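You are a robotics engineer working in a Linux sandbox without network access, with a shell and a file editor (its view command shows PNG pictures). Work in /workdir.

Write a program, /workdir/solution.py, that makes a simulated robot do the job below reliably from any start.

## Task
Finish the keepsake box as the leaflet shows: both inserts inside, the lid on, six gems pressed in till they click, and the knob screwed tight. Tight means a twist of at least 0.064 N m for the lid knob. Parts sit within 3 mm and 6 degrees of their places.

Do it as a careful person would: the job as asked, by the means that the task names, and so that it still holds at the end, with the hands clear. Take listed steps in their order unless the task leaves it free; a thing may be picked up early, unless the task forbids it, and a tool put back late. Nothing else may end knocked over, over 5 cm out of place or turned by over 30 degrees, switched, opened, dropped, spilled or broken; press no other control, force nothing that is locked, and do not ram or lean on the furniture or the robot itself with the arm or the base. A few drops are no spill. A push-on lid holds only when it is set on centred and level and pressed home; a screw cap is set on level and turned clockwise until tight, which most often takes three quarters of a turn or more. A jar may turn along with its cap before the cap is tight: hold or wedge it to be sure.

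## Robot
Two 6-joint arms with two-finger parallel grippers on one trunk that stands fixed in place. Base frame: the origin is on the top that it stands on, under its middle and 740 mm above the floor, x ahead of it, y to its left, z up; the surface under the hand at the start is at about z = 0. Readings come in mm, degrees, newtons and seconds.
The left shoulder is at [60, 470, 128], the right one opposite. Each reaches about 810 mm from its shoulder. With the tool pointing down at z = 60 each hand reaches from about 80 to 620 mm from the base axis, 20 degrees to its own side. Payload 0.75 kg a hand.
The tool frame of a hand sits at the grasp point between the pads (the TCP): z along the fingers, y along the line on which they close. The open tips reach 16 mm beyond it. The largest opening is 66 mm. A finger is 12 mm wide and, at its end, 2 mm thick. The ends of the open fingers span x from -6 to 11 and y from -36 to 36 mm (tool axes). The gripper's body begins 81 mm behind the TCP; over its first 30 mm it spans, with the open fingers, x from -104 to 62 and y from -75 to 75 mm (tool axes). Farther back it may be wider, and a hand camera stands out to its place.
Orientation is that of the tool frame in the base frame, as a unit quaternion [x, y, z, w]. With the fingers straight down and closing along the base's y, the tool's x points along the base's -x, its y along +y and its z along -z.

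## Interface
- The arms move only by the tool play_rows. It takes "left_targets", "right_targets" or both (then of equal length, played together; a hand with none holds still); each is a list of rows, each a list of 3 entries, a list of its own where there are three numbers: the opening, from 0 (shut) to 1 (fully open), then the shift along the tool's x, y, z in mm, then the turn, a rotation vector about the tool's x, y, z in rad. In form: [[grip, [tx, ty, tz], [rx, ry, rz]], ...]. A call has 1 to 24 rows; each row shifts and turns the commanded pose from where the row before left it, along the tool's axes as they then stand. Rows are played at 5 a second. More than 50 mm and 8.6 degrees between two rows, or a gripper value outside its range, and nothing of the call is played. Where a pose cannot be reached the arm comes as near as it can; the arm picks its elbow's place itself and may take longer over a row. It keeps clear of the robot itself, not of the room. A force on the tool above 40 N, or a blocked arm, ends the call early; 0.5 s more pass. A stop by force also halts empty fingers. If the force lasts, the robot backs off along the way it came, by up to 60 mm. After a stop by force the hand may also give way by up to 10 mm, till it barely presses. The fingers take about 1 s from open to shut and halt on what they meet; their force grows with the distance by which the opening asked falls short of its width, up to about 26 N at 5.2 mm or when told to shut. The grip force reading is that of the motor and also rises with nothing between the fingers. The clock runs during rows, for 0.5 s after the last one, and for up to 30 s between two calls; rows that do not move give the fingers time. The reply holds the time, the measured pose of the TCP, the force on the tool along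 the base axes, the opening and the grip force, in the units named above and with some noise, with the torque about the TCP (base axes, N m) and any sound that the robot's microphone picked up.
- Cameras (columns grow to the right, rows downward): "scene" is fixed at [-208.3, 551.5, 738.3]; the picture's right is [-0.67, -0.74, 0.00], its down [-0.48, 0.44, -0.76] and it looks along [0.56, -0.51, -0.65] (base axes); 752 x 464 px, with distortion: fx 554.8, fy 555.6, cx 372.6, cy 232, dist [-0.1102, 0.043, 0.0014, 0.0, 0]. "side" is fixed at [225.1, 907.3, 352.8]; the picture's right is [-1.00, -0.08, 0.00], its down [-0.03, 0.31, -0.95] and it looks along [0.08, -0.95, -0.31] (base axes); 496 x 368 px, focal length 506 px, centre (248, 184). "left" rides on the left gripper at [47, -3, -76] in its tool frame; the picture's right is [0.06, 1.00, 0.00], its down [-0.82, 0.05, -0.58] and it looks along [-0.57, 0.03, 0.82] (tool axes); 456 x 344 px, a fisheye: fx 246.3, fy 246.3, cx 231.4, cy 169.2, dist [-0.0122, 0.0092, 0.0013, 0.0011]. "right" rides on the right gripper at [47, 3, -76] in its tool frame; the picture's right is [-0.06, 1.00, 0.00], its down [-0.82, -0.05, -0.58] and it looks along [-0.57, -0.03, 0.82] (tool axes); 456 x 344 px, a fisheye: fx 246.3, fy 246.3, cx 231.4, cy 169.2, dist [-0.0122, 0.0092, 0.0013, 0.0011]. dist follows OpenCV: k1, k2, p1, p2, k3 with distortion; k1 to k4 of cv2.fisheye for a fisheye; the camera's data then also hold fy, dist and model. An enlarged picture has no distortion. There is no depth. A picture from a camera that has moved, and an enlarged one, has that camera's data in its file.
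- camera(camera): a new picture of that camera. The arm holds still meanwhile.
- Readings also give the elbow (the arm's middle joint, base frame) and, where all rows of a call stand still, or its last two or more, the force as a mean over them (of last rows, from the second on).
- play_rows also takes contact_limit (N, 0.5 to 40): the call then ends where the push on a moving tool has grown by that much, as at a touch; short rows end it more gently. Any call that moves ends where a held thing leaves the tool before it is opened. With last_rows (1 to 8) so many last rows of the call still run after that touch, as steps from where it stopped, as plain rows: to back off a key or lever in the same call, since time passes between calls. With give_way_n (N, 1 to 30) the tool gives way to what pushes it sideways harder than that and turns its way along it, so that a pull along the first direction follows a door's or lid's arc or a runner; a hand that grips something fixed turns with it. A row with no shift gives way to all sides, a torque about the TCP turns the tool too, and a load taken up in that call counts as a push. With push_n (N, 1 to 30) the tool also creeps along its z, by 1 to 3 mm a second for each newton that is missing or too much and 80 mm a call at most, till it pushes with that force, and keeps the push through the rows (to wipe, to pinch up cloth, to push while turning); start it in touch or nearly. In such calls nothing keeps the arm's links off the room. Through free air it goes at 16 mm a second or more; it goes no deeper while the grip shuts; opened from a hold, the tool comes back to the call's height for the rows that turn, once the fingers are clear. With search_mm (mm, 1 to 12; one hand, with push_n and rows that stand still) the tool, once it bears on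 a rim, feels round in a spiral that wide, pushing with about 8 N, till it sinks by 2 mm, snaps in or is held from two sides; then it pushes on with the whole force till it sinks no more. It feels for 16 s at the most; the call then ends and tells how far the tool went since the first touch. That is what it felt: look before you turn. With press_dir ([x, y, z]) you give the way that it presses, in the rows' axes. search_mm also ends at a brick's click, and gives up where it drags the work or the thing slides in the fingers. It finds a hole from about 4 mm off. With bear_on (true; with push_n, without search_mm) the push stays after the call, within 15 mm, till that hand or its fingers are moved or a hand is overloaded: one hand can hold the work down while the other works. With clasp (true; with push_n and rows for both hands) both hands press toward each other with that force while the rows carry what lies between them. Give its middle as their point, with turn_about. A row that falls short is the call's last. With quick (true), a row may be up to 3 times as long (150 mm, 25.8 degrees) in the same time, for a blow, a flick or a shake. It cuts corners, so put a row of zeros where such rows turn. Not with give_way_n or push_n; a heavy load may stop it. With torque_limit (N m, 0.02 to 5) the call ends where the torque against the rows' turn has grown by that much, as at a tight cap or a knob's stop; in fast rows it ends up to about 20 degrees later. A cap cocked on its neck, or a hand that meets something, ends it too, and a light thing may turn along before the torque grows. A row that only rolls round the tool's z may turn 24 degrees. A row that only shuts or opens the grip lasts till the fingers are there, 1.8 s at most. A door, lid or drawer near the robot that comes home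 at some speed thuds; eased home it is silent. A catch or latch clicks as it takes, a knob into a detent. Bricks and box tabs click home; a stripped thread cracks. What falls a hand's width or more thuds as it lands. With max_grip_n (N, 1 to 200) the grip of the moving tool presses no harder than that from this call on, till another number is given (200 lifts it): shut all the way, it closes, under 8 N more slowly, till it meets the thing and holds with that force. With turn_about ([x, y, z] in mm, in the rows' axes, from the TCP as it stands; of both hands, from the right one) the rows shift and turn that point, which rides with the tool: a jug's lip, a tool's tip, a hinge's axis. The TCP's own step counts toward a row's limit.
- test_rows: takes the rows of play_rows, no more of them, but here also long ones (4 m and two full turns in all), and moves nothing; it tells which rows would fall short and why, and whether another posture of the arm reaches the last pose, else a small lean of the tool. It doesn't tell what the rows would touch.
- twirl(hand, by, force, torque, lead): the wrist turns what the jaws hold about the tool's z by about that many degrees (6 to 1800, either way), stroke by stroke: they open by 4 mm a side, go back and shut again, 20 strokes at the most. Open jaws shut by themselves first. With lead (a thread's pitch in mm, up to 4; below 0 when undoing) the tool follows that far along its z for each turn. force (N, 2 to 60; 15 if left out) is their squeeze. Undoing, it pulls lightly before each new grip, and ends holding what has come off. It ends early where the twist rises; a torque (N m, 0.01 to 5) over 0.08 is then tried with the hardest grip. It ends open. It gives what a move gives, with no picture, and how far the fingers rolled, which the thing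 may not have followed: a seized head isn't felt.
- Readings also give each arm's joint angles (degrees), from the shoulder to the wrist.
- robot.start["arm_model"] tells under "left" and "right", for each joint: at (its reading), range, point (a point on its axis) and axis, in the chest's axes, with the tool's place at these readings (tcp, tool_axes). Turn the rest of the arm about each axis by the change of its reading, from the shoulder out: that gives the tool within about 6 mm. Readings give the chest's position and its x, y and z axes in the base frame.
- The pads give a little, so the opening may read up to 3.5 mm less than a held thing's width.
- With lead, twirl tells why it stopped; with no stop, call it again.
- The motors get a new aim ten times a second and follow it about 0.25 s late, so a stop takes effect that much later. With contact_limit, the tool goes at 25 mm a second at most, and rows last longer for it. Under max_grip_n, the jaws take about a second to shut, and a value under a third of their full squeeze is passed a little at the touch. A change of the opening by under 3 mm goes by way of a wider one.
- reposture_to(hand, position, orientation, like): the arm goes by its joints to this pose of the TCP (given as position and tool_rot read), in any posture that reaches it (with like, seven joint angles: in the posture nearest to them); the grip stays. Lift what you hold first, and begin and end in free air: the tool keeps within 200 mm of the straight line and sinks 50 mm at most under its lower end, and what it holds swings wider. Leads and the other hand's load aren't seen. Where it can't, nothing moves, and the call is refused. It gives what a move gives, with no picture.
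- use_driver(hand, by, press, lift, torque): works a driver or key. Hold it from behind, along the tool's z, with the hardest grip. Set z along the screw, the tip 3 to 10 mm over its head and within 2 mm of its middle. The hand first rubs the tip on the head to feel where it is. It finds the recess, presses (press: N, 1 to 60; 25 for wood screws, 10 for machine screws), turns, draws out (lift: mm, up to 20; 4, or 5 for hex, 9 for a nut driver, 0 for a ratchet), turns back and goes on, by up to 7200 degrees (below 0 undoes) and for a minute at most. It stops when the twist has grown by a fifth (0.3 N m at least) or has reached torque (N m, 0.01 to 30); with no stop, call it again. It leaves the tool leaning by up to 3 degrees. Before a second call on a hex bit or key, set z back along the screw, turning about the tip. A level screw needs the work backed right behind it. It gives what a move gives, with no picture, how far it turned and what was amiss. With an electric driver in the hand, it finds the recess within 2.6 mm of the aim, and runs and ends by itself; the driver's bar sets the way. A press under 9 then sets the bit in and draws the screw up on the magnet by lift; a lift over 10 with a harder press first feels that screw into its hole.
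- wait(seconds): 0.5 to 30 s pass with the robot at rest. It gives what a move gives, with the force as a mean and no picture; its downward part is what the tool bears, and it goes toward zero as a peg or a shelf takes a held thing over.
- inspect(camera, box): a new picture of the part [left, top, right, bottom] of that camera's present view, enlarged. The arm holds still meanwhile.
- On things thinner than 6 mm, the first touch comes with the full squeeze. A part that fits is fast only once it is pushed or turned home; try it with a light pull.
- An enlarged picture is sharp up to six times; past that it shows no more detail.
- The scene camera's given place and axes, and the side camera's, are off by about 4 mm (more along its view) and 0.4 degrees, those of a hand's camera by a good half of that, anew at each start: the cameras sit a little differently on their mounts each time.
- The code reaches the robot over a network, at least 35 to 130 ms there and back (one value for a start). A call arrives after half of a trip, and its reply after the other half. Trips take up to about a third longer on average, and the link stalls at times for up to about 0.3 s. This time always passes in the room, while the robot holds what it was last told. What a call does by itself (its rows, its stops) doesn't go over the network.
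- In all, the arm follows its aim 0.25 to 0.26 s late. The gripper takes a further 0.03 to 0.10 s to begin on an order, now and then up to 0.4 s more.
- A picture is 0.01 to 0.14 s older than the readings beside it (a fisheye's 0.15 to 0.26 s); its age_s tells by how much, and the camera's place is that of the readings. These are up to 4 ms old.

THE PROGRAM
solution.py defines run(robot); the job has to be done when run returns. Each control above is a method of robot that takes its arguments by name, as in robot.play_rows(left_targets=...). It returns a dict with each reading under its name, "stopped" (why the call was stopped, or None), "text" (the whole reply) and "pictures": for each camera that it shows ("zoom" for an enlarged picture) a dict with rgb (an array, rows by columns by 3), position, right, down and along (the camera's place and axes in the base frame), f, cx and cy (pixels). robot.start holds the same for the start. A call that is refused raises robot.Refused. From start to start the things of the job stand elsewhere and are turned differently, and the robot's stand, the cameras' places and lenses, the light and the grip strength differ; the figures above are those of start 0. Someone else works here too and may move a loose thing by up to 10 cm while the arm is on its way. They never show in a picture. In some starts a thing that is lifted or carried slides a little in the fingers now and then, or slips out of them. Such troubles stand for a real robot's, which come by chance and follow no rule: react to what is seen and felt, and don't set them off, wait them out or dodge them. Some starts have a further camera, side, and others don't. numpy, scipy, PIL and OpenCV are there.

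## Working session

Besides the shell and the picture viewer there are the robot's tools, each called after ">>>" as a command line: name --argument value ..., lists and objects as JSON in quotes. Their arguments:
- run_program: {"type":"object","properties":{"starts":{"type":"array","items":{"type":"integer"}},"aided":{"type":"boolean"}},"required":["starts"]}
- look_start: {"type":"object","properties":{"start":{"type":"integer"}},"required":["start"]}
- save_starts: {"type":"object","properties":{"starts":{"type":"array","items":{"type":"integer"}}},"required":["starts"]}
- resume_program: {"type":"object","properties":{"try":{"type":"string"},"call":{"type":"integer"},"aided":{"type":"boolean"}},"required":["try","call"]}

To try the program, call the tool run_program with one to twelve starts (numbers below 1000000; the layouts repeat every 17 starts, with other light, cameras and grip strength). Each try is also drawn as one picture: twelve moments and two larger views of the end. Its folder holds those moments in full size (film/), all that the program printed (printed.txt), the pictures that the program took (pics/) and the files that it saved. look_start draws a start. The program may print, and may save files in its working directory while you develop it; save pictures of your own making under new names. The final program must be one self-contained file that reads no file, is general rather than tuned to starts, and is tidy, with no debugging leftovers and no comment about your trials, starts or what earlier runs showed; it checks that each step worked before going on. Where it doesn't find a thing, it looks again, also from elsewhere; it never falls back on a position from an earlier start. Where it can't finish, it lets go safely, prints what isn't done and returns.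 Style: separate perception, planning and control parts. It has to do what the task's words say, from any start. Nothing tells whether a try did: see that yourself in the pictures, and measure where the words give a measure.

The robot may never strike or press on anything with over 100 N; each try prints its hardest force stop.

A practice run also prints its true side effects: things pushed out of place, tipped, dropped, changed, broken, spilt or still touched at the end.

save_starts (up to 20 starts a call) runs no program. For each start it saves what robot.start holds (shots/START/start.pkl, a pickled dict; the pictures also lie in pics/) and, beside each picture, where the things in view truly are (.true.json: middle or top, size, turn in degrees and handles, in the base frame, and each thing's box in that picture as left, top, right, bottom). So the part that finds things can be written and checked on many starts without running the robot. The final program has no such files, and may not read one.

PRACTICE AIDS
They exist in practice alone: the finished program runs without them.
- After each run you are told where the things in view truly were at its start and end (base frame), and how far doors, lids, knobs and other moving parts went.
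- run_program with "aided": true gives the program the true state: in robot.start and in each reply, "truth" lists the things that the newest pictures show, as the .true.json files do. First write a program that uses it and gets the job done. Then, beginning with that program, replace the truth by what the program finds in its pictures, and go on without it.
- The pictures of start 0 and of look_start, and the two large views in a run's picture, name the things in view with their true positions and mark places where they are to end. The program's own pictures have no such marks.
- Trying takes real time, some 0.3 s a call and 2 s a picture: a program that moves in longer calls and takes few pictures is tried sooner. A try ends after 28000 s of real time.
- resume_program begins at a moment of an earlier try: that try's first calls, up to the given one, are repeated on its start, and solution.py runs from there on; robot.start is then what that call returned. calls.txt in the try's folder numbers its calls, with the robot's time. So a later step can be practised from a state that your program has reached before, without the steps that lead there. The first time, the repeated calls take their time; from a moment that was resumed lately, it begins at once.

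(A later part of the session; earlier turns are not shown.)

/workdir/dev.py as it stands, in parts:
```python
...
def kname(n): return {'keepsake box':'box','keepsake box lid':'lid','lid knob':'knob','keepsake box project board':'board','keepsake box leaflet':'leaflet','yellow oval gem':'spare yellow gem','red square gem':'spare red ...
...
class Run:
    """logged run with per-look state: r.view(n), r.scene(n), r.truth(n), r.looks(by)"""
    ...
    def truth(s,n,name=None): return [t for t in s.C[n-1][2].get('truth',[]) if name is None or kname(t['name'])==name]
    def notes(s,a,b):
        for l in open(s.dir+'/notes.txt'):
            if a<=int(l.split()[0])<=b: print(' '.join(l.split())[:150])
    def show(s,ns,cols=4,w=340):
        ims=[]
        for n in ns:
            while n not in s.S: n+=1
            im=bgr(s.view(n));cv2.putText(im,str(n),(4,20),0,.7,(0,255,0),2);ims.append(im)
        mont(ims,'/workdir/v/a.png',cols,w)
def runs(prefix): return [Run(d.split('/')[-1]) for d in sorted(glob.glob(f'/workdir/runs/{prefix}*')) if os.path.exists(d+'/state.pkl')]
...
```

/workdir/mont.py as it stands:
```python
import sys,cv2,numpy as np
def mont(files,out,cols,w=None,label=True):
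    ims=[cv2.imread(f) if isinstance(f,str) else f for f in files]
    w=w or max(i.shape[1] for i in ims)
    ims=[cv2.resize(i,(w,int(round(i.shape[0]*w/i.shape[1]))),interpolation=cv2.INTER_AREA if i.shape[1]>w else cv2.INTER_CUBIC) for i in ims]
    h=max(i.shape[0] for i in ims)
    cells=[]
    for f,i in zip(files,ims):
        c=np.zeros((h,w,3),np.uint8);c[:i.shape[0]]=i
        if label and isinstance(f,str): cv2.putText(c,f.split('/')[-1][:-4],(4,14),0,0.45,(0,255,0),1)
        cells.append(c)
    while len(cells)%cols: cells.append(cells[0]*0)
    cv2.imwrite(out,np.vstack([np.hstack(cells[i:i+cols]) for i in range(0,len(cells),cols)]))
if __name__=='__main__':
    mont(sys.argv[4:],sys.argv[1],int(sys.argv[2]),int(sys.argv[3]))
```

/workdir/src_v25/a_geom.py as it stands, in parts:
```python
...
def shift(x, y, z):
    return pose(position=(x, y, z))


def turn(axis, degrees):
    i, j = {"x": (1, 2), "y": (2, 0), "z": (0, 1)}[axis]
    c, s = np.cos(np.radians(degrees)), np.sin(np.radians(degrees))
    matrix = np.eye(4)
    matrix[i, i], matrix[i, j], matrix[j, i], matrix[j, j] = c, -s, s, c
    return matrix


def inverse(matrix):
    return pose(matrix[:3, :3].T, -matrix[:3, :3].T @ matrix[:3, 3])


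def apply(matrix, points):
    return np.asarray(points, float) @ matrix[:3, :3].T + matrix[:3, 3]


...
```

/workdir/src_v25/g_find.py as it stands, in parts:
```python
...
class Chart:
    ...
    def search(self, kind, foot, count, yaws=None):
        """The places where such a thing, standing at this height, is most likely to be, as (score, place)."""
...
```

>>> run_program --starts '[170,171,174,176,178,179,181,183,184,186]' --aided true

```text
start 170: the program ran to its end; ended at 1483 s after 635 calls; force stops 0; side effects: none; picture: runs/026_start170/film.png
truly, at the start (base frame, mm): ring insert middle [264.0, 269.0, 20.0], turned -128.0 degrees; earring insert middle [213.0, -136.0, 19.0], turned 92.0 degrees; keepsake box lid middle [393.0, 331.0, 20.0], turned 109.0 degrees; oval gem middle [527.0, -203.0, 6.0], turned -135.0 degrees; oval gem middle [295.0, -22.0, 14.0], turned 38.0 degrees; square gem middle [210.0, -290.0, 14.0], turned -93.0 degrees; square gem middle [474.0, -224.0, 14.0], turned -24.0 degrees; round gem middle [229.0, 3.0, 14.0], turned -153.0 degrees; round gem middle [330.0, -104.0, 14.0], turned -132.0 degrees; lid knob middle [334.0, -392.0, 14.0], turned -29.0 degrees; yellow oval gem middle [320.0, -173.0, 14.0], turned -70.0 degrees; keepsake box middle [370.0, 37.0, 28.0], turned -90.0 degrees; keepsake box project board middle [350.0, 37.0, 4.0], turned -90.0 degrees; red square gem middle [265.0, -228.0, 14.0], turned -70.0 degrees; keepsake box leaflet middle [600.0, 37.0, 133.0], turned -90.0 degrees; pink t-shirt middle [326.0, 577.0, 32.0], its own corners (two of the hem, then the upper outer ends) [[240.0, 562.0, 2.0], [318.0, 581.0, 1.0], [374.0, 478.0, 1.0], [269.0, 650.0, 1.0]],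 the middle of its top edge [415.0, 549.0, 2.0], 20% lying open
truly, at the end (base frame, mm): ring insert middle [368.0, 89.0, 26.0], turned -90.0 degrees; earring insert middle [367.0, -15.0, 25.0], turned 90.0 degrees; keepsake box lid middle [367.0, 37.0, 54.0], turned 90.0 degrees; oval gem middle [367.0, 1.0, 64.0], turned -91.0 degrees; oval gem middle [368.0, 73.0, 64.0], turned 88.0 degrees; square gem middle [367.0, -25.0, 64.0], turned -90.0 degrees; square gem middle [368.0, 99.0, 64.0], turned 180.0 degrees; round gem middle [368.0, 124.0, 64.0], turned -170.0 degrees; round gem middle [367.0, -50.0, 64.0], turned -118.0 degrees; lid knob middle [367.0, 37.0, 71.0], turned -28.0 degrees; red square gem middle [265.0, -228.0, 14.0], turned -70.0 degrees; pink t-shirt middle [326.0, 577.0, 32.0], its own corners (two of the hem, then the upper outer ends) [[240.0, 562.0, 2.0], [318.0, 581.0, 1.0], [374.0, 478.0, 1.0], [269.0, 650.0, 1.0]], the middle of its top edge [415.0, 549.0, 2.0], 20% lying open; yellow oval gem middle [320.0, -173.0, 14.0], turned -70.0 degrees; keepsake box middle [368.0, 37.0, 28.0], turned -90.0 degrees; keepsake box project board middle [350.0, 37.0, 4.0], turned -90.0 degrees
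Fitting the left oval gem: the oval gem isn't in its seat.
Fitting the left square gem: the square gem isn't where it was.
The keepsake box is finished.

start 171: the program ran to its end; ended at 821 s after 312 calls; force stops 0; side effects: none; picture: runs/026_start171/film.png
truly, at the start (base frame, mm): ring insert middle [278.0, 351.0, 20.0], turned 105.0 degrees; earring insert middle [167.0, -109.0, 16.0], turned 33.0 degrees; keepsake box lid middle [499.0, 360.0, 20.0], turned -1.0 degrees; oval gem middle [435.0, 14.0, 14.0], turned -30.0 degrees; oval gem middle [465.0, -88.0, 14.0], turned -12.0 degrees; square gem middle [294.0, -3.0, 14.0], turned 54.0 degrees; square gem middle [348.0, -74.0, 14.0], turned 145.0 degrees; round gem middle [239.0, 81.0, 14.0], turned 105.0 degrees; round gem middle [484.0, -263.0, 14.0], turned 2.0 degrees; lid knob middle [227.0, -10.0, 22.0], turned -21.0 degrees; yellow oval gem middle [320.0, -123.0, 14.0], turned -70.0 degrees; red square gem middle [265.0, -178.0, 14.0], turned -70.0 degrees; keepsake box middle [370.0, 87.0, 28.0], turned -90.0 degrees; keepsake box project board middle [350.0, 87.0, 4.0], turned -90.0 degrees; keepsake box leaflet middle [600.0, 87.0, 133.0], turned -90.0 degrees
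truly, at the end (base frame, mm): ring insert middle [374.0, 141.0, 26.0], turned 89.0 degrees; earring insert middle [371.0, 39.0, 36.0], turned -91.0 degrees; keepsake box lid middle [499.0, 360.0, 20.0], turned -2.0 degrees; oval gem middle [435.0, 14.0, 14.0], turned -31.0 degrees; oval gem middle [465.0, -88.0, 14.0], turned -13.0 degrees; square gem middle [294.0, -3.0, 14.0], turned 54.0 degrees; square gem middle [348.0, -74.0, 14.0], turned 145.0 degrees; round gem middle [239.0, 81.0, 14.0], turned 105.0 degrees; round gem middle [484.0, -263.0, 14.0], turned 2.0 degrees; lid knob middle [227.0, -10.0, 22.0], turned -21.0 degrees; red square gem middle [265.0, -178.0, 14.0], turned -70.0 degrees; pink t-shirt middle [326.0, 626.0, 32.0], its own corners (two of the hem, then the upper outer ends) [[241.0, 612.0, 2.0], [318.0, 630.0, 1.0], [374.0, 528.0, 1.0], [269.0, 700.0, 1.0]], the middle of its top edge [416.0, 599.0, 2.0], 20% lying open; yellow oval gem middle [320.0, -123.0, 14.0], turned -70.0 degrees; keepsake box middle [372.0, 89.0, 28.0], turned -91.0 degrees; keepsake box project board middle [350.0, 87.0, 4.0], turned -90.0 degrees
Fitting the earring insert: the earring insert isn't in its seat.
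Fitting the earring insert: no hand can take the earring insert where it lies.
Fitting the earring insert: no hand can take the earring insert where it lies.
Fitting the earring insert: no hand can take the earring insert where it lies.
Fitting the earring insert: no hand can take the earring insert where it lies.
Fitting the earring insert: what was taken for the earring insert is something else, or lies upside down.
Fitting the earring insert: no hand can take the earring insert where it lies.
Not done: the earring insert, the lid, the left oval gem, the right oval gem, the left square gem, the right square gem, the left round gem, the right round gem, the knob.

start 174: the program ran to its end; ended at 1588 s after 646 calls; force stops 0; side effects: none; picture: runs/026_start174/film.png
truly, at the start (base frame, mm): ring insert middle [285.0, 319.0, 20.0], turned 148.0 degrees; earring insert middle [420.0, -400.0, 11.0], turned -49.0 degrees; keepsake box lid middle [269.0, 129.0, 20.0], turned 88.0 degrees; oval gem middle [292.0, 2.0, 14.0], turned 89.0 degrees; oval gem middle [227.0, -193.0, 14.0], turned 178.0 degrees; square gem middle [446.0, -67.0, 14.0], turned 139.0 degrees; square gem middle [205.0, 27.0, 14.0], turned 59.0 degrees; round gem middle [291.0, -394.0, 6.0], turned -90.0 degrees; round gem middle [259.0, -340.0, 6.0], turned 52.0 degrees; lid knob middle [219.0, -310.0, 22.0], turned -105.0 degrees; yellow oval gem middle [320.0, -173.0, 14.0], turned -70.0 degrees; red square gem middle [265.0, -228.0, 14.0], turned -70.0 degrees; keepsake box middle [370.0, 37.0, 28.0], turned -90.0 degrees; keepsake box project board middle [350.0, 37.0, 4.0], turned -90.0 degrees; keepsake box leaflet middle [605.0, 12.0, 133.0], turned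 -90.0 degrees
truly, at the end (base frame, mm): ring insert middle [369.0, 88.0, 26.0], turned 88.0 degrees; earring insert middle [367.0, -15.0, 25.0], turned 90.0 degrees; keepsake box lid middle [368.0, 36.0, 54.0], turned 89.0 degrees; oval gem middle [368.0, 72.0, 64.0], turned 87.0 degrees; oval gem middle [367.0, 0.0, 64.0], turned -91.0 degrees; square gem middle [367.0, -26.0, 64.0], turned -91.0 degrees; square gem middle [369.0, 98.0, 64.0], turned -1.0 degrees; round gem middle [366.0, -51.0, 64.0], turned -31.0 degrees; round gem middle [369.0, 123.0, 64.0], turned 2.0 degrees; lid knob middle [368.0, 36.0, 71.0], turned -49.0 degrees; red square gem middle [265.0, -228.0, 14.0], turned -70.0 degrees; pink t-shirt middle [326.0, 576.0, 32.0], its own corners (two of the hem, then the upper outer ends) [[241.0, 562.0, 2.0], [318.0, 580.0, 1.0], [374.0, 478.0, 1.0], [269.0, 650.0, 1.0]], the middle of its top edge [416.0, 549.0, 2.0], 20% lying open; yellow oval gem middle [320.0, -173.0, 14.0], turned -70.0 degrees; keepsake box middle [368.0, 37.0, 28.0], turned -91.0 degrees; keepsake box project board middle [350.0, 37.0, 4.0], turned -90.0 degrees
The keepsake box is finished.

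start 176: the program ran to its end; ended at 1802 s after 726 calls; force stops 1, the hardest at 40 N; side effects: none; picture: runs/026_start176/film.png
truly, at the start (base frame, mm): ring insert middle [166.0, 253.0, 20.0], turned 69.0 degrees; earring insert middle [391.0, -307.0, 19.0], turned -73.0 degrees; keepsake box lid middle [316.0, 310.0, 20.0], turned 116.0 degrees; oval gem middle [140.0, 91.0, 8.0], turned -105.0 degrees; oval gem middle [99.0, -198.0, 6.0], turned 47.0 degrees; square gem middle [244.0, -359.0, 6.0], turned -11.0 degrees; square gem middle [333.0, -208.0, 14.0], turned -147.0 degrees; round gem middle [316.0, -103.0, 14.0], turned -60.0 degrees; round gem middle [218.0, -298.0, 14.0], turned 164.0 degrees; lid knob middle [167.0, -88.0, 22.0], turned 81.0 degrees; keepsake box middle [320.0, 37.0, 28.0], turned -90.0 degrees; yellow oval gem middle [270.0, -173.0, 14.0], turned -70.0 degrees; keepsake box project board middle [300.0, 37.0, 4.0], turned -90.0 degrees; red square gem middle [215.0, -228.0, 14.0], turned -70.0 degrees; keepsake box leaflet middle [554.0, 124.0, 133.0], turned -90.0 degrees
truly, at the end (base frame, mm): ring insert middle [321.0, 89.0, 26.0], turned 90.0 degrees; earring insert middle [318.0, -14.0, 25.0], turned -91.0 degrees; keepsake box lid middle [320.0, 38.0, 54.0], turned 89.0 degrees; oval gem middle [320.0, 2.0, 64.0], turned -90.0 degrees; oval gem middle [321.0, 74.0, 64.0], turned 89.0 degrees; square gem middle [319.0, -24.0, 64.0], turned 89.0 degrees; square gem middle [321.0, 100.0, 64.0], turned -91.0 degrees; round gem middle [321.0, 125.0, 64.0], turned -59.0 degrees; round gem middle [319.0, -49.0, 64.0], turned -168.0 degrees; lid knob middle [320.0, 38.0, 71.0], turned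 100.0 degrees; pink t-shirt middle [276.0, 576.0, 32.0], its own corners (two of the hem, then the upper outer ends) [[191.0, 562.0, 2.0], [268.0, 580.0, 1.0], [324.0, 478.0, 1.0], [219.0, 650.0, 1.0]], the middle of its top edge [366.0, 549.0, 2.0], 20% lying open; red square gem middle [215.0, -228.0, 14.0], turned -70.0 degrees; yellow oval gem middle [270.0, -173.0, 14.0], turned -70.0 degrees; keepsake box middle [320.0, 37.0, 28.0], turned -91.0 degrees; keepsake box project board middle [300.0, 37.0, 4.0], turned -90.0 degrees; keepsake box leaflet middle [554.0, 124.0, 133.0], turned -90.0 degrees
Fitting the left oval gem: the fingers missed the oval gem.
Fitting the right oval gem: the fingers missed the oval gem.
The keepsake box is finished.

start 178: the program ran to its end; ended at 1530 s after 651 calls; force stops 0; side effects: none; picture: runs/026_start178/film.png
truly, at the start (base frame, mm): ring insert middle [403.0, 74.0, 20.0], turned -110.0 degrees; earring insert middle [152.0, -50.0, 19.0], turned -86.0 degrees; keepsake box lid middle [234.0, 360.0, 20.0], turned -88.0 degrees; oval gem middle [354.0, -190.0, 14.0], turned -77.0 degrees; oval gem middle [351.0, -62.0, 14.0], turned -154.0 degrees; square gem middle [409.0, -250.0, 14.0], turned -13.0 degrees; square gem middle [197.0, 107.0, 14.0], turned -179.0 degrees; round gem middle [208.0, -258.0, 14.0], turned 72.0 degrees; round gem middle [351.0, -299.0, 6.0], turned -11.0 degrees; lid knob middle [409.0, -81.0, 22.0], turned 69.0 degrees; yellow oval gem middle [270.0, -123.0, 14.0], turned -70.0 degrees; red square gem middle [215.0, -178.0, 14.0], turned -70.0 degrees; keepsake box leaflet middle [553.0, 87.0, 133.0], turned -89.0 degrees; keepsake box middle [320.0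, 87.0, 28.0], turned -90.0 degrees; keepsake box project board middle [300.0, 87.0, 4.0], turned -90.0 degrees; pink t-shirt middle [276.0, 627.0, 32.0], its own corners (two of the hem, then the upper outer ends) [[190.0, 612.0, 2.0], [267.0, 631.0, 1.0], [324.0, 528.0, 1.0], [219.0, 700.0, 1.0]], the middle of its top edge [365.0, 599.0, 2.0], 20% lying open
truly, at the end (base frame, mm): ring insert middle [318.0, 139.0, 26.0], turned -91.0 degrees; keepsake box lid middle [318.0, 88.0, 54.0], turned -90.0 degrees; oval gem middle [317.0, 52.0, 64.0], turned 90.0 degrees; oval gem middle [318.0, 124.0, 64.0], turned -93.0 degrees; square gem middle [317.0, 26.0, 64.0], turned -90.0 degrees; square gem middle [318.0, 150.0, 64.0], turned 179.0 degrees; round gem middle [318.0, 175.0, 64.0], turned 98.0 degrees; round gem middle [317.0, 1.0, 64.0], turned -11.0 degrees; lid knob middle [318.0, 88.0, 71.0], turned 34.0 degrees; pink t-shirt middle [276.0, 627.0, 32.0], its own corners (two of the hem, then the upper outer ends) [[190.0, 612.0, 2.0], [267.0, 631.0, 1.0], [324.0, 528.0, 1.0], [219.0, 700.0, 1.0]], the middle of its top edge [365.0, 599.0, 2.0], 20% lying open; red square gem middle [215.0, -178.0, 14.0], turned -70.0 degrees; yellow oval gem middle [270.0, -123.0, 14.0], turned -70.0 degrees; keepsake box middle [318.0, 87.0, 28.0], turned -90.0 degrees; keepsake box project board middle [300.0, 87.0, 4.0], turned -90.0 degrees
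The keepsake box is finished.

start 179: the program ran to its end; ended at 1675 s after 682 calls; force stops 0; side effects: none; picture: runs/026_start179/film.png
truly, at the start (base frame, mm): ring insert middle [289.0, 309.0, 20.0], turned 59.0 degrees; earring insert middle [447.0, -366.0, 19.0], turned 90.0 degrees; keepsake box lid middle [402.0, 254.0, 20.0], turned 87.0 degrees; oval gem middle [268.0, -379.0, 12.0], turned 15.0 degrees; oval gem middle [268.0, -149.0, 14.0], turned -122.0 degrees; square gem middle [208.0, -247.0, 14.0], turned 27.0 degrees; square gem middle [531.0, -314.0, 6.0], turned -137.0 degrees; round gem middle [447.0, -43.0, 14.0], turned 52.0 degrees; round gem middle [153.0, -212.0, 6.0], turned 106.0 degrees; lid knob middle [313.0, -104.0, 22.0], turned 88.0 degrees; yellow oval gem middle [320.0, -223.0, 14.0], turned -70.0 degrees; keepsake box middle [370.0, -13.0, 28.0], turned -90.0 degrees; keepsake box project board middle [350.0, -13.0, 4.0], turned -90.0 degrees; red square gem middle [265.0, -278.0, 14.0], turned -70.0 degrees; keepsake box leaflet middle [605.0, -14.0, 133.0], turned -89.0 degrees; pink t-shirt middle [326.0, 526.0, 32.0], its own corners (two of the hem, then the upper outer ends) [[241.0, 512.0, 2.0], [318.0, 530.0, 1.0], [374.0, 428.0, 1.0], [269.0, 600.0, 1.0]], the middle of its top edge [416.0, 499.0, 2.0], 20% lying open
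truly, at the end (base frame, mm): ring insert middle [369.0, 40.0, 26.0], turned 89.0 degrees; earring insert middle [367.0, -63.0, 25.0], turned 89.0 degrees; keepsake box lid middle [368.0, -11.0, 54.0], turned 89.0 degrees; oval gem middle [368.0, -47.0, 64.0], turned -91.0 degrees; oval gem middle [369.0, 25.0, 64.0], turned -89.0 degrees; square gem middle [369.0, 51.0, 64.0], turned 0.0 degrees; round gem middle [369.0, 76.0, 64.0], turned 59.0 degrees; lid knob middle [368.0, -11.0, 71.0], turned 146.0 degrees; pink t-shirt middle [326.0, 526.0, 32.0], its own corners (two of the hem, then the upper outer ends) [[241.0, 512.0, 2.0], [318.0, 530.0, 1.0], [374.0, 428.0, 1.0], [269.0, 600.0, 1.0]], the middle of its top edge [416.0, 499.0, 2.0], 20% lying open; red square gem middle [265.0, -278.0, 14.0], turned -70.0 degrees; yellow oval gem middle [320.0, -223.0, 14.0], turned -70.0 degrees
The keepsake box is finished.

start 181: the program ran to its end; ended at 1736 s after 713 calls; force stops 0; side effects: none; picture: runs/026_start181/film.png
truly, at the start (base frame, mm): ring insert middle [278.0, 195.0, 20.0], turned -28.0 degrees; earring insert middle [289.0, -393.0, 19.0], turned 171.0 degrees; keepsake box lid middle [475.0, 248.0, 20.0], turned 177.0 degrees; oval gem middle [526.0, -394.0, 6.0], turned 155.0 degrees; oval gem middle [411.0, -211.0, 14.0], turned -35.0 degrees; square gem middle [219.0, -218.0, 14.0], turned -106.0 degrees; square gem middle [449.0, -45.0, 14.0], turned 26.0 degrees; round gem middle [332.0, -490.0, 6.0], turned -28.0 degrees; round gem middle [455.0, -208.0, 14.0], turned -33.0 degrees; lid knob middle [172.0, -231.0, 14.0], turned -162.0 degrees; yellow oval gem middle [320.0, -273.0, 14.0], turned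 -70.0 degrees; keepsake box middle [370.0, -63.0, 28.0], turned -90.0 degrees; keepsake box project board middle [350.0, -63.0, 4.0], turned -90.0 degrees; red square gem middle [265.0, -328.0, 14.0], turned -70.0 degrees; keepsake box leaflet middle [608.0, -48.0, 133.0], turned -89.0 degrees; pink t-shirt middle [326.0, 477.0, 32.0], its own corners (two of the hem, then the upper outer ends) [[240.0, 462.0, 2.0], [318.0, 481.0, 1.0], [374.0, 378.0, 1.0], [269.0, 550.0, 1.0]], the middle of its top edge [415.0, 449.0, 2.0], 20% lying open
truly, at the end (base frame, mm): ring insert middle [367.0, -6.0, 26.0], turned -91.0 degrees; earring insert middle [367.0, -109.0, 25.0], turned -91.0 degrees; keepsake box lid middle [367.0, -57.0, 54.0], turned 89.0 degrees; oval gem middle [367.0, -93.0, 64.0], turned -91.0 degrees; oval gem middle [368.0, -21.0, 64.0], turned 88.0 degrees; square gem middle [366.0, -119.0, 64.0], turned -92.0 degrees; square gem middle [368.0, 5.0, 64.0], turned 179.0 degrees; round gem middle [366.0, -144.0, 64.0], turned 48.0 degrees; round gem middle [368.0, 30.0, 64.0], turned -121.0 degrees; lid knob middle [367.0, -57.0, 71.0], turned -168.0 degrees; pink t-shirt middle [326.0, 477.0, 32.0], its own corners (two of the hem, then the upper outer ends) [[240.0, 462.0, 2.0], [318.0, 481.0, 1.0], [374.0, 378.0, 1.0], [269.0, 550.0, 1.0]], the middle of its top edge [415.0, 449.0, 2.0], 20% lying open; red square gem middle [265.0, -328.0, 14.0], turned -70.0 degrees; yellow oval gem middle [320.0, -273.0, 14.0], turned -70.0 degrees; keepsake box project board middle [350.0, -63.0, 4.0], turned -90.0 degrees; keepsake box middle [367.0, -57.0, 28.0], turned -91.0 degrees
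Fitting the left round gem: the fingers missed the round gem.
The keepsake box is finished.

start 183: the program ran to its end; ended at 1677 s after 702 calls; force stops 0; side effects: none; picture: runs/026_start183/film.png
truly, at the start (base frame, mm): ring insert middle [198.0, 15.0, 20.0], turned -151.0 degrees; earring insert middle [198.0, -284.0, 18.0], turned 103.0 degrees; keepsake box lid middle [214.0, 230.0, 20.0], turned 80.0 degrees; oval gem middle [417.0, 185.0, 14.0], turned -43.0 degrees; oval gem middle [421.0, -128.0, 14.0], turned 116.0 degrees; square gem middle [369.0, -170.0, 14.0], turned 6.0 degrees; square gem middle [128.0, -184.0, 6.0], turned -21.0 degrees; round gem middle [206.0, -57.0, 14.0], turned 34.0 degrees; round gem middle [444.0, -162.0, 14.0], turned -84.0 degrees; lid knob middle [307.0, -331.0, 14.0], turned 107.0 degrees; keepsake box middle [320.0, 87.0, 28.0], turned -90.0 degrees; keepsake box project board middle [300.0, 87.0, 4.0], turned -90.0 degrees; keepsake box leaflet middle [559.0, 95.0, 133.0], turned -91.0 degrees; yellow oval gem middle [270.0, -123.0, 14.0], turned -70.0 degrees; red square gem middle [215.0, -178.0, 14.0], turned -70.0 degrees
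truly, at the end (base frame, mm): ring insert middle [318.0, 138.0, 26.0], turned -91.0 degrees; earring insert middle [316.0, 35.0, 25.0], turned -91.0 degrees; keepsake box lid middle [316.0, 88.0, 54.0], turned 89.0 degrees; oval gem middle [317.0, 124.0, 64.0], turned 89.0 degrees; oval gem middle [316.0, 52.0, 64.0], turned -91.0 degrees; square gem middle [317.0, 150.0, 64.0], turned -1.0 degrees; square gem middle [315.0, 26.0, 64.0], turned 179.0 degrees; round gem middle [318.0, 175.0, 64.0], turned -33.0 degrees; round gem middle [315.0, 1.0, 64.0], turned -86.0 degrees; lid knob middle [316.0, 88.0, 71.0], turned 118.0 degrees; pink t-shirt middle [276.0, 627.0, 32.0], its own corners (two of the hem, then the upper outer ends) [[190.0, 612.0, 2.0], [267.0, 631.0, 1.0], [324.0, 528.0, 1.0], [219.0, 700.0, 1.0]], the middle of its top edge [365.0, 599.0, 2.0], 20% lying open; red square gem middle [215.0, -178.0, 14.0], turned -70.0 degrees; yellow oval gem middle [270.0, -123.0, 14.0], turned -70.0 degrees; keepsake box middle [317.0, 87.0, 28.0], turned -91.0 degrees; keepsake box project board middle [300.0, 87.0, 4.0], turned -90.0 degrees
Fitting the left round gem: the round gem isn't where it was.
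The keepsake box is finished.

start 184: the program ran to its end; ended at 1772 s after 741 calls; force stops 0; side effects: none; picture: runs/026_start184/film.png
truly, at the start (base frame, mm): ring insert middle [246.0, 221.0, 20.0], turned -60.0 degrees; earring insert middle [286.0, 49.0, 19.0], turned 73.0 degrees; keepsake box lid middle [332.0, 353.0, 20.0], turned 176.0 degrees; oval gem middle [455.0, -72.0, 14.0], turned 64.0 degrees; oval gem middle [301.0, -261.0, 14.0], turned -79.0 degrees; square gem middle [190.0, -337.0, 6.0], turned -107.0 degrees; square gem middle [458.0, -116.0, 14.0], turned -133.0 degrees; round gem middle [174.0, -22.0, 6.0], turned 103.0 degrees; round gem middle [416.0, -382.0, 6.0], turned 118.0 degrees; lid knob middle [224.0, -217.0, 22.0], turned -86.0 degrees; yellow oval gem middle [320.0, -173.0, 14.0], turned -70.0 degrees; red square gem middle [265.0, -228.0, 14.0], turned -70.0 degrees; keepsake box middle [370.0, 37.0, 28.0], turned -90.0 degrees; keepsake box project board middle [350.0, 37.0, 4.0], turned -90.0 degrees; keepsake box leaflet middle [600.0, 37.0, 133.0], turned -90.0 degrees
truly, at the end (base frame, mm): ring insert middle [369.0, 87.0, 26.0], turned -90.0 degrees; earring insert middle [369.0, -16.0, 25.0], turned 90.0 degrees; keepsake box lid middle [368.0, 35.0, 54.0], turned 90.0 degrees; oval gem middle [368.0, 71.0, 64.0], turned 90.0 degrees; oval gem middle [368.0, -1.0, 64.0], turned -91.0 degrees; square gem middle [368.0, -27.0, 64.0], turned -90.0 degrees; square gem middle [368.0, 97.0, 64.0], turned 180.0 degrees; round gem middle [368.0, 122.0, 64.0], turned 134.0 degrees; round gem middle [368.0, -52.0, 64.0], turned 179.0 degrees; lid knob middle [368.0, 35.0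, 71.0], turned -50.0 degrees; red square gem middle [265.0, -228.0, 14.0], turned -70.0 degrees; pink t-shirt middle [326.0, 577.0, 32.0], its own corners (two of the hem, then the upper outer ends) [[240.0, 562.0, 2.0], [318.0, 581.0, 1.0], [374.0, 478.0, 1.0], [269.0, 650.0, 1.0]], the middle of its top edge [415.0, 549.0, 2.0], 20% lying open; yellow oval gem middle [320.0, -173.0, 14.0], turned -70.0 degrees; keepsake box middle [369.0, 35.0, 28.0], turned -90.0 degrees; keepsake box project board middle [350.0, 37.0, 4.0], turned -90.0 degrees
Fitting the ring insert: the ring insert isn't in its seat.
The keepsake box is finished.

start 186: the program ran to its end; ended at 1945 s after 820 calls; force stops 0; side effects: none; picture: runs/026_start186/film.png
truly, at the start (base frame, mm): ring insert middle [167.0, 255.0, 20.0], turned -97.0 degrees; earring insert middle [356.0, -94.0, 19.0], turned -173.0 degrees; keepsake box lid middle [233.0, 397.0, 20.0], turned -153.0 degrees; oval gem middle [265.0, 97.0, 14.0], turned 17.0 degrees; oval gem middle [457.0, -202.0, 11.0], turned -123.0 degrees; square gem middle [428.0, 1.0, 14.0], turned 113.0 degrees; square gem middle [162.0, -16.0, 14.0], turned -39.0 degrees; round gem middle [392.0, -335.0, 6.0], turned -48.0 degrees; round gem middle [367.0, -291.0, 6.0], turned 180.0 degrees; lid knob middle [488.0, -154.0, 14.0], turned 173.0 degrees; keepsake box middle [320.0, 87.0, 28.0], turned -90.0 degrees; keepsake box project board middle [300.0, 87.0, 4.0], turned -90.0 degrees; yellow oval gem middle [270.0, -123.0, 14.0], turned -70.0 degrees; keepsake box leaflet middle [553.0, 109.0, 133.0], turned -90.0 degrees; red square gem middle [215.0, -178.0, 14.0], turned -70.0 degrees
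truly, at the end (base frame, mm): ring insert middle [328.0, 134.0, 26.0], turned -90.0 degrees; earring insert middle [327.0, 31.0, 25.0], turned -90.0 degrees; keepsake box lid middle [326.0, 83.0, 54.0], turned 90.0 degrees; oval gem middle [326.0, 119.0, 64.0], turned 90.0 degrees; oval gem middle [326.0, 47.0, 64.0], turned -92.0 degrees; square gem middle [326.0, 21.0, 64.0], turned 90.0 degrees; square gem middle [326.0, 145.0, 64.0], turned -90.0 degrees; round gem middle [326.0, -4.0, 64.0], turned 10.0 degrees; round gem middle [327.0, 170.0, 64.0], turned 149.0 degrees; lid knob middle [326.0, 83.0, 71.0], turned 72.0 degrees; pink t-shirt middle [276.0, 626.0, 32.0], its own corners (two of the hem, then the upper outer ends) [[191.0, 612.0, 2.0], [268.0, 630.0, 1.0], [324.0, 528.0, 1.0], [219.0, 700.0, 1.0]], the middle of its top edge [366.0, 599.0, 2.0], 20% lying open; red square gem middle [215.0, -178.0, 14.0], turned -70.0 degrees; yellow oval gem middle [270.0, -123.0, 14.0], turned -70.0 degrees; keepsake box project board middle [300.0, 87.0, 4.0], turned -90.0 degrees; keepsake box middle [327.0, 82.0, 28.0], turned -90.0 degrees
Fitting the ring insert: the ring insert isn't in its seat.
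Fitting the lid: the lid slipped out of the fingers.
Fitting the left square gem: the square gem isn't where it was.
The keepsake box is finished.
```

```bash
cd /workdir; export OMP_NUM_THREADS=1; cat > t98.py <<'EOF'
from dev import *
r=Run('026_start171')
for l in open(r.dir+'/notes.txt'):
    n=int(l.split()[0])
    if 55<=n<=175 and 'found' not in l: print(' '.join(l.split())[:140])
EOF
python3 t98.py
```

```text
55 slid [-2.41 -0.64 -1.68 0.11 -0.37 -0.29]
56 slid [-3.36 1.56 0.08 0.35 0.37 0.13]
57 slid [-1.37 1.15 2.19 0.19 0.2 0.14]
63 down [ 1.38 0.7 1.34 0.44 0.46 -0.12]
71 tie [0.93 0.75] [ 2.01 4.3 -1.04] [ 3.71 4.29 -1.22]
71 seated ring insert [0.63] 0.00039396182
71 SEATED? the ring insert True [374.0, 142.0, 26.0] 0 88.00
76 examine earring insert right [0.96] [4.81]
76 lies [ 162.29 -108.31 13.6 ] 4.81 32.20
76 PLAN the earring insert right 180 -12 True 10.64 [370.81 39.35 11.65] 0.35
78 fit box 0.66 0.41 509 [-1.02 -2.41 0.01 0.07 -0.09 -0.17]
81 fit earring insert 0.93 0.90 273 [ 0.53 -1.79 -0.02 -0.55 -0.39 -0.05]
82 poised 1 1.83 [ 0.29 -0.61 0.13]
83 fit earring insert 0.92 0.90 547 [ 0.1 -0.09 0.09 -0.25 -0.21 -0.01]
89 poised 6 1.07 [ 0.04 -0.1 0.14]
91 lowered [-0.46 1.15 0.28 0.13 -0.03 0.22]
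92 gripped 44.90 46.00
94 fit earring insert 0.83 0.78 256 [-0.76 1. 0.45 -0.3 0.11 -0.23]
94 hold [-0.42 0.04 -0.13 -0.23 -0.38 0.46] 44.90
97 poised 1 1.50 [-0.13 0.39 -0.05]
98 fit earring insert 0.57 0.53 263 [-0.81 -0.53 -2.07 -2.93 -0.78 -0.33]
98 hold [0.58 0.86 1.76 0.68 2.54 0.55] 44.90
98 fit box 0.67 0.45 689 [-0.01 0.55 -0.25 0.03 0.09 -0.02]
103 poised 5 0.37 [ 0.14 -0.06 0.07]
106 entry [-0.14 -0.34 -1.54 -0.38 0.24 0.22]
107 sunk [ 0.04 -0.47 -2.38 -0.79 0.49 0.17]
108 slid [-0.46 1.14 -2.1 -0.2 0.28 0.05]
114 down [-0.71 -0.65 1.54 -0.27 0.53 0.08]
124 tie [0.66 0.57] [ 0.58 0.83 -0.57] [ 2.33 -0.43 -0.07]
124 seated earring insert [0.49] 0.21178624
124 SEATED? the earring insert False [371.0, 39.0, 36.0] 14 -91.00
124 SETBACK the earring insert the earring insert isn't in its seat
147 work 0.61 0.54 [371.69 91.55 8.03] -91.64
153 tie [0.72 0.63] [ 0.63 -2.49 -1.49] [ 2.41 -0.29 -1.32]
153 seated earring insert [0.32] 0.27916774
153 SEATED? the earring insert False [371.0, 39.0, 36.0] 14 -91.00
155 examine earring insert left [0.71] [12.38]
155 lies [372.32 37.91 30.5 ] 12.38 86.68
155 SETBACK the earring insert no hand can take the earring insert where it lies
```

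```bash
cd /workdir; export OMP_NUM_THREADS=1; cat > t99.py <<'EOF'
from dev import *
r=Run('026_start171')
for n in (94,98,107,108,110,114,115,116,117,118,124):
    c=r.C[n-1]; rr=c[2]
    print(n,c[0],rr.get('right_position'),rr.get('right_wrist_force'),rr.get('right_grip_width'),[(kname(t['name'])[:4],t['centre'],t['tilt'],t['yaw']) for t in rr.get('truth',[]) if 'earring' in t['name'] or kname(t['name'])=='box'])
r.show([78,94,98,121,124,155],3,440)
EOF
rm -f v/a.png; python3 t99.py
```

```text
94 inspect None None None [('earr', [164.0, -113.0, 52.0], 5, 33.0), ('box', [372.0, 91.0, 28.0], 0, -91.0)]
98 inspect None None None [('earr', [373.0, 44.0, 73.0], 1, -91.0), ('box', [372.0, 91.0, 28.0], 0, -91.0)]
107 play_rows [368.7, 49.7, 76.0] [-8.4, -13.1, -1.2] 44.9 [('earr', [372.0, 43.0, 47.0], 3, -91.0), ('box', [373.0, 91.0, 28.0], 0, -91.0)]
108 play_rows [368.1, 44.2, 74.3] [10.8, 18.1, -0.4] 44.9 [('earr', [371.0, 40.0, 46.0], 13, -91.0), ('box', [373.0, 91.0, 28.0], 0, -91.0)]
110 play_rows [367.9, 43.4, 72.2] [0.5, 1.7, -3.2] 44.9 [('earr', [371.0, 39.0, 44.0], 13, -91.0), ('box', [373.0, 90.0, 28.0], 0, -91.0)]
114 play_rows [367.9, 42.4, 71.9] [-7.1, -8.5, -1.7] 44.9 [('earr', [371.0, 39.0, 43.0], 14, -91.0), ('box', [372.0, 89.0, 28.0], 0, -91.0)]
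115 play_rows [368.4, 42.6, 72.0] [2.9, 3.7, 1.1] 57.7 [('earr', [371.0, 39.0, 36.0], 14, -91.0), ('box', [372.0, 89.0, 28.0], 0, -91.0)]
116 play_rows [369.7, 43.7, 81.2] [7.5, 10.7, -1.9] 57.7 [('earr', [371.0, 39.0, 36.0], 14, -91.0), ('box', [372.0, 89.0, 28.0], 0, -91.0)]
117 play_rows [367.9, 41.0, 100.8] [1.7, 2.9, -5.3] 57.7 [('earr', [371.0, 39.0, 36.0], 14, -91.0), ('box', [372.0, 89.0, 28.0], 0, -91.0)]
118 play_rows [236.5, -392.1, 222.4] [5.3, 2.9, 2.4] 57.7 [('earr', [371.0, 39.0, 36.0], 14, -91.0), ('box', [372.0, 89.0, 28.0], 0, -91.0)]
124 inspect None None None [('earr', [371.0, 39.0, 36.0], 14, -91.0), ('box', [372.0, 89.0, 28.0], 0, -91.0)]
```

View /workdir/v/a.png

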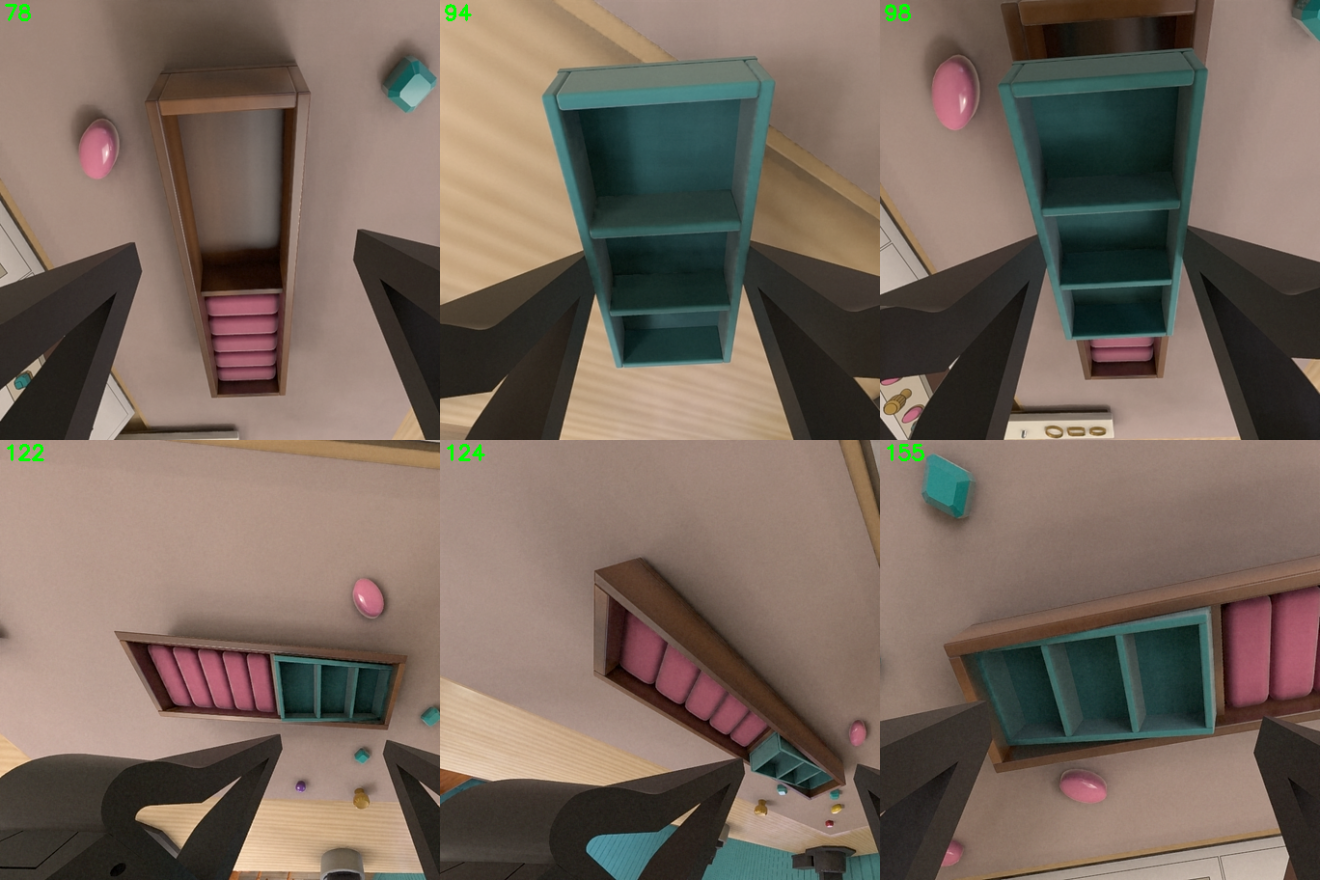

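```bash
cd /workdir; export OMP_NUM_THREADS=1; cat > t100.py <<'EOF'
from dev import *
import re
rows=[]
for r in runs('02[1456]'):
    L=[(int(l.split()[0]),' '.join(l.split()[1:])) for l in open(r.dir+'/notes.txt')]
    cur=None
    for i,(n,l) in enumerate(L):
        m=re.search(r'PLAN the (\w+) insert (\w+) (-?\d+) (-?\d+) True',l)
        if m: cur=m.group(1)+' insert';side=m.group(2);lean=m.group(4);ev={}
        elif l.startswith('PLAN'): cur=None
        if cur and l.split()[0] in('entry','sunk','slid','down'):
            ev[l.split()[0]]=n
            if l.startswith('down') and 'slid' in ev:
                def st(k):
                    t=r.truth(k,cur);b=r.truth(k,'box')
                    if not t or not b: return None
                    t,b=t[0],b[0];d=apply(inverse(shift(*b['centre'])@turn('z',b['yaw'])),np.array(t['centre'],float))
                    return '%2.0f,%2.0f z%2.0f t%2.0f'%(abs(d[0]),d[1],t['centre'][2],t['tilt'])
                rows.append((r.name[:3]+r.name[9:],cur[:3],side[0],lean,st(ev['entry']),st(ev['sunk']),st(ev['slid']),st(n),st(n+2)))
                cur=None
def tl(x): return int(x[7].split('t')[1]) if x[7] else -1
print(len(rows),np.bincount([max(tl(x),0) for x in rows]))
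for x in sorted(rows,key=tl)[::-1][:22]: print(*x,sep=' | ')
print([x for x in rows if x[8] and int(x[8].split('z')[1][:2])>27])
EOF
python3 t100.py
```

```text
78 [ 5 52  8  8  1  0  2  0  1  0  0  0  0  0  1]
026171 | ear | r | -12 | 48,-0 z53 t 2 | 48,-0 z47 t 3 | 51,-1 z46 t13 | 50,-0 z43 t14 | 50,-0 z36 t14
021111 | ear | r | 0 | 48,-0 z53 t 1 | 47, 1 z47 t 3 | 51,-1 z46 t 8 | 51,-1 z41 t 8 | 50,-1 z25 t 0
025146 | ear | l | 0 | 48, 0 z55 t 6 | 45,-0 z45 t 7 | 52,-0 z47 t 6 | 51, 1 z41 t 6 | 50, 1 z25 t 0
024136 | rin | l | 0 | 45, 2 z60 t 1 | 46, 1 z45 t 7 | 52, 1 z46 t 6 | 51, 0 z45 t 6 | 50, 0 z26 t 0
021111 | rin | l | 0 | 46, 4 z62 t 3 | 51,-1 z47 t 2 | 52, 0 z48 t 3 | 52, 1 z47 t 4 | 51, 1 z26 t 0
026186 | rin | l | 0 | 45, 1 z57 t 2 | 46, 1 z48 t 2 | 52,-1 z50 t 4 | 52,-1 z43 t 3 | 52, 0 z26 t 0
026183 | rin | l | 0 | 46, 0 z55 t 2 | 46, 0 z48 t 2 | 52,-1 z48 t 3 | 52, 0 z45 t 3 | 51, 1 z26 t 0
026181 | rin | l | -12 | 50,-1 z58 t 3 | 52,-1 z49 t 2 | 52,-1 z49 t 3 | 51, 1 z47 t 3 | 51, 0 z26 t 0
025164 | rin | l | -12 | 48, 0 z57 t 4 | 49, 0 z50 t 3 | 52, 0 z50 t 3 | 51, 1 z45 t 3 | 51, 0 z26 t 0
024147 | rin | l | -12 | 50,-1 z57 t 3 | 50,-1 z49 t 2 | 52, 0 z50 t 3 | 52, 1 z47 t 3 | 52,-1 z26 t 0
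024142 | rin | l | 0 | 47, 0 z54 t 4 | 48, 0 z48 t 3 | 52, 1 z48 t 4 | 52,-1 z42 t 3 | 51, 0 z26 t 0
021117 | rin | l | 0 | 48,-1 z57 t 3 | 49,-1 z49 t 2 | 52, 0 z51 t 3 | 52, 0 z45 t 3 | 52, 1 z26 t 0
021104 | rin | l | 0 | 49, 1 z59 t 3 | 50, 0 z49 t 3 | 52, 0 z52 t 3 | 52,-1 z46 t 3 | 51, 1 z26 t 0
026181 | ear | r | 0 | 44,-1 z60 t 1 | 44,-0 z51 t 2 | 50, 2 z51 t 1 | 51, 1 z46 t 2 | 51, 1 z25 t 0
026179 | ear | r | 0 | 48,-2 z58 t 1 | 49,-1 z51 t 2 | 52,-1 z52 t 1 | 52, 0 z45 t 2 | 52, 0 z25 t 0
026171 | rin | l | 0 | 45, 4 z60 t 1 | 50,-1 z40 t 1 | 52, 0 z47 t 2 | 51, 0 z41 t 2 | 51, 1 z26 t 0
026170 | ear | r | 0 | 48,-1 z58 t 2 | 48, 0 z52 t 2 | 52,-1 z52 t 1 | 52, 0 z46 t 2 | 52, 0 z25 t 0
025152 | rin | l | 0 | 47, 1 z57 t 2 | 47, 1 z49 t 1 | 52, 1 z49 t 2 | 52, 0 z46 t 2 | 51,-1 z26 t 0
025149 | rin | l | 0 | 48,-1 z56 t 1 | 49,-1 z49 t 1 | 52, 0 z49 t 1 | 53, 1 z48 t 2 | 52,-0 z26 t 0
025148 | rin | l | 0 | 47, 0 z56 t 2 | 48,-1 z50 t 1 | 52,-1 z48 t 2 | 52, 0 z45 t 2 | 52, 0 z26 t 0
024137 | ear | r | -12 | 47, 0 z54 t 1 | 46, 1 z54 t 2 | 52, 1 z50 t 2 | 52, 1 z47 t 2 | 52, 0 z25 t 0
026186 | ear | r | -12 | 49, 0 z60 t 1 | 50,-1 z48 t 2 | 52, 0 z53 t 0 | 52, 0 z48 t 1 | 52, 1 z25 t 0
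[('026171', 'ear', 'r', '-12', '48,-0 z53 t 2', '48,-0 z47 t 3', '51,-1 z46 t13', '50,-0 z43 t14', '50,-0 z36 t14')]
```

```bash
cd /workdir; export OMP_NUM_THREADS=1; cat mkres.py; for s in 184 186; do grep -h -E "seated ring|SEATED\? the ring" -B1 runs/026_start$s/notes.txt | tr -s ' ' | cut -c1-130; done; for s in 176 181 170; do echo == $s; grep -h -B7 SETBACK runs/026_start$s/notes.txt | tr -s ' ' | cut -c1-130; done; grep -h -i "REPLY.*force" runs/026_start176/notes.txt | cut -c1-200
```

```text
# mkres.py run extra.py : build for resume_program; gives START (arm_model, lens) merged with robot.start
import sys,pickle,base64,glob,numpy as np
st,C=pickle.load(open(glob.glob(f'/workdir/runs/{sys.argv[1]}*')[0]+'/log.pkl','rb'))
keep={'arm_model':st['arm_model'],'chest position':st['chest position'],'pictures':{k:{a:b for a,b in p.items() if a!='rgb'}|{'shape':p['rgb'].shape} for k,p in st['pictures'].items()}}
src=''.join(open(f).read() for f in sorted(glob.glob('/workdir/src/[a-y]_*.py')))
src+=f'''
import pickle,base64
KEEP=pickle.loads(base64.b64decode({base64.b64encode(pickle.dumps(keep))!r}))
for p in KEEP['pictures'].values(): p['rgb']=np.zeros(p['shape'],np.uint8)
def d6(a,b): d=difference(a,b);d[3:]=np.degrees(d[3:]);return d
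def extra(r): return [l[:90] for l in r['text'].split('\\n') if not l.startswith(('left_','right_','chest','time','left joints','right joints'))]
'''+open(sys.argv[2]).read()+open('/workdir/rec.py').read().replace("s.start = robot.start;","s.start = {**robot.start, **KEEP};")
open('/workdir/solution.py','w').write(src)
64 tie [0.78 0.66] [-1.36 -1. 1.02] [-1.88 3.25 3.39]
64 seated ring insert [0.53] 0.33074993
64 SEATED? the ring insert False [369.0, 91.0, 26.0] 0 -90.00
--
96 tie [0.78 0.73] [-1.47 0.53 1. ] [0.65 3.96 0.86]
96 seated ring insert [0.48] 0.00016817183
96 SEATED? the ring insert True [369.0, 91.0, 26.0] 0 -90.00
68 tie [0.67 0.55] [ 5.74 4.07 -1.64] [3.61 2.06 1.55]
68 seated ring insert [0.39] 0.21140887
68 SEATED? the ring insert False [326.0, 141.0, 26.0] 0 -90.00
--
100 tie [0.83 0.77] [0.74 0.36 0.07] [3.53 0.12 0.82]
100 seated ring insert [0.46] 0.0007136673
100 SEATED? the ring insert True [326.0, 141.0, 26.0] 0 -90.00
== 176
144 fit oval gem 0.92 0.77 142 [ 0.68 0.38 0. -0.89 -0.33 -0.3 ]
145 poised 1 1.33 [-0.25 -0.66 -0.02]
146 fit oval gem 0.77 0.49 283 [-0.02 -0.37 0. 0.75 -0.7 -0.33]
147 poised 1 0.63 [-0.21 -0.02 0.09]
152 lowered [ 0.32 -0.07 1.1 0. -0. 0.07]
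153 REPLY left None stopped in row 1 (left hand): the force on the tool passed its limit at 40 N (the readings are from after the 
153 gripped 14.70 27.00
154 SETBACK the left oval gem the fingers missed the oval gem
--
266 PLAN the right oval gem left 90 93 False 25.49 [204.19 61.37 16. ] 90.00
268 fit oval gem 0.97 0.92 145 [-0.38 -0.11 0. -1.62 1.7 -0.31]
269 poised 1 1.88 [ 0.27 -0.54 -0.01]
270 fit oval gem 0.85 0.68 287 [ 0.01 -0.11 0. -1.03 0.5 -0.34]
272 poised 2 0.85 [0.13 0.28 0.07]
275 lowered [ 0.99 -1.29 5.43 -0.2 0.16 0.16]
276 gripped 19.50 27.00
277 SETBACK the right oval gem the fingers missed the oval gem
== 181
431 PLAN the left round gem left 285 0 True 3.29 [370.97 33.86 56.4 ] 0.23
437 fit round gem 0.63 0.48 105 [ 2.16 0.53 0. -0.1 -0.06 0.17]
439 poised 2 0.97 [-0.15 -0.21 0.12]
440 fit round gem 0.31 0.25 212 [ 0.01 -0.01 0. -0.11 -0.07 0.07]
440 poised 0 1.00 [-0.04 -0.14 0.05]
444 lowered [-0.84 0.62 -1.89 0.32 -0. -0.05]
445 gripped 0.00 14.57
446 SETBACK the left round gem the fingers missed the round gem
== 170
160 fit lid 0.87 0.85 394 [ 0.14 -0.2 -0.4 0.02 0.07 -0.05]
160 poised 0 0.46 [-0.23 0.83 -0.24]
162 entry [-0.57 -0.41 0.09 -0.4 0.7 -0.13]
163 down [-0.74 -0.33 1.51 -0.28 0.92 -0.13]
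171 tie [0.89 0.9 ] [-0.31 0.21 1.65] [-1.44 0.42 1.23]
171 seated oval gem [0.67 0.37 0.53 0.56 0.66 0.87 0.58 0.48] 3.4732103e-08
171 SEATED? the left oval gem False [366.0, 72.0, 65.0] 10 94.00
171 SETBACK the left oval gem the oval gem isn't in its seat
--
268 tie [0.89 0.89] [ 0.52 -0.6 0.87] [1.79 0.2 0.91]
268 seated oval gem [0.75 0.72 0.69 0.75 0.65 0.66 0.65] 1.2550014e-07
268 SEATED? the right oval gem True [368.0, -1.0, 65.0] 0 -92.00
270 fit lid 0.79 0.76 401 [ 0.37 -0.47 0.3 0.01 0.17 0.15]
271 poised 1 0.61 [-0.13 0.02 0.23]
274 REPLY right snap None []
274 tip press [ 0.64 0.95 1.09 0.18 -0.21 0.23] 1
277 SETBACK the left square gem the square gem isn't where it was
153 REPLY left None stopped in row 1 (left hand): the force on the tool passed its limit at 40 N (the readings are from after the stop); the commanded pose is now the measured one []
```

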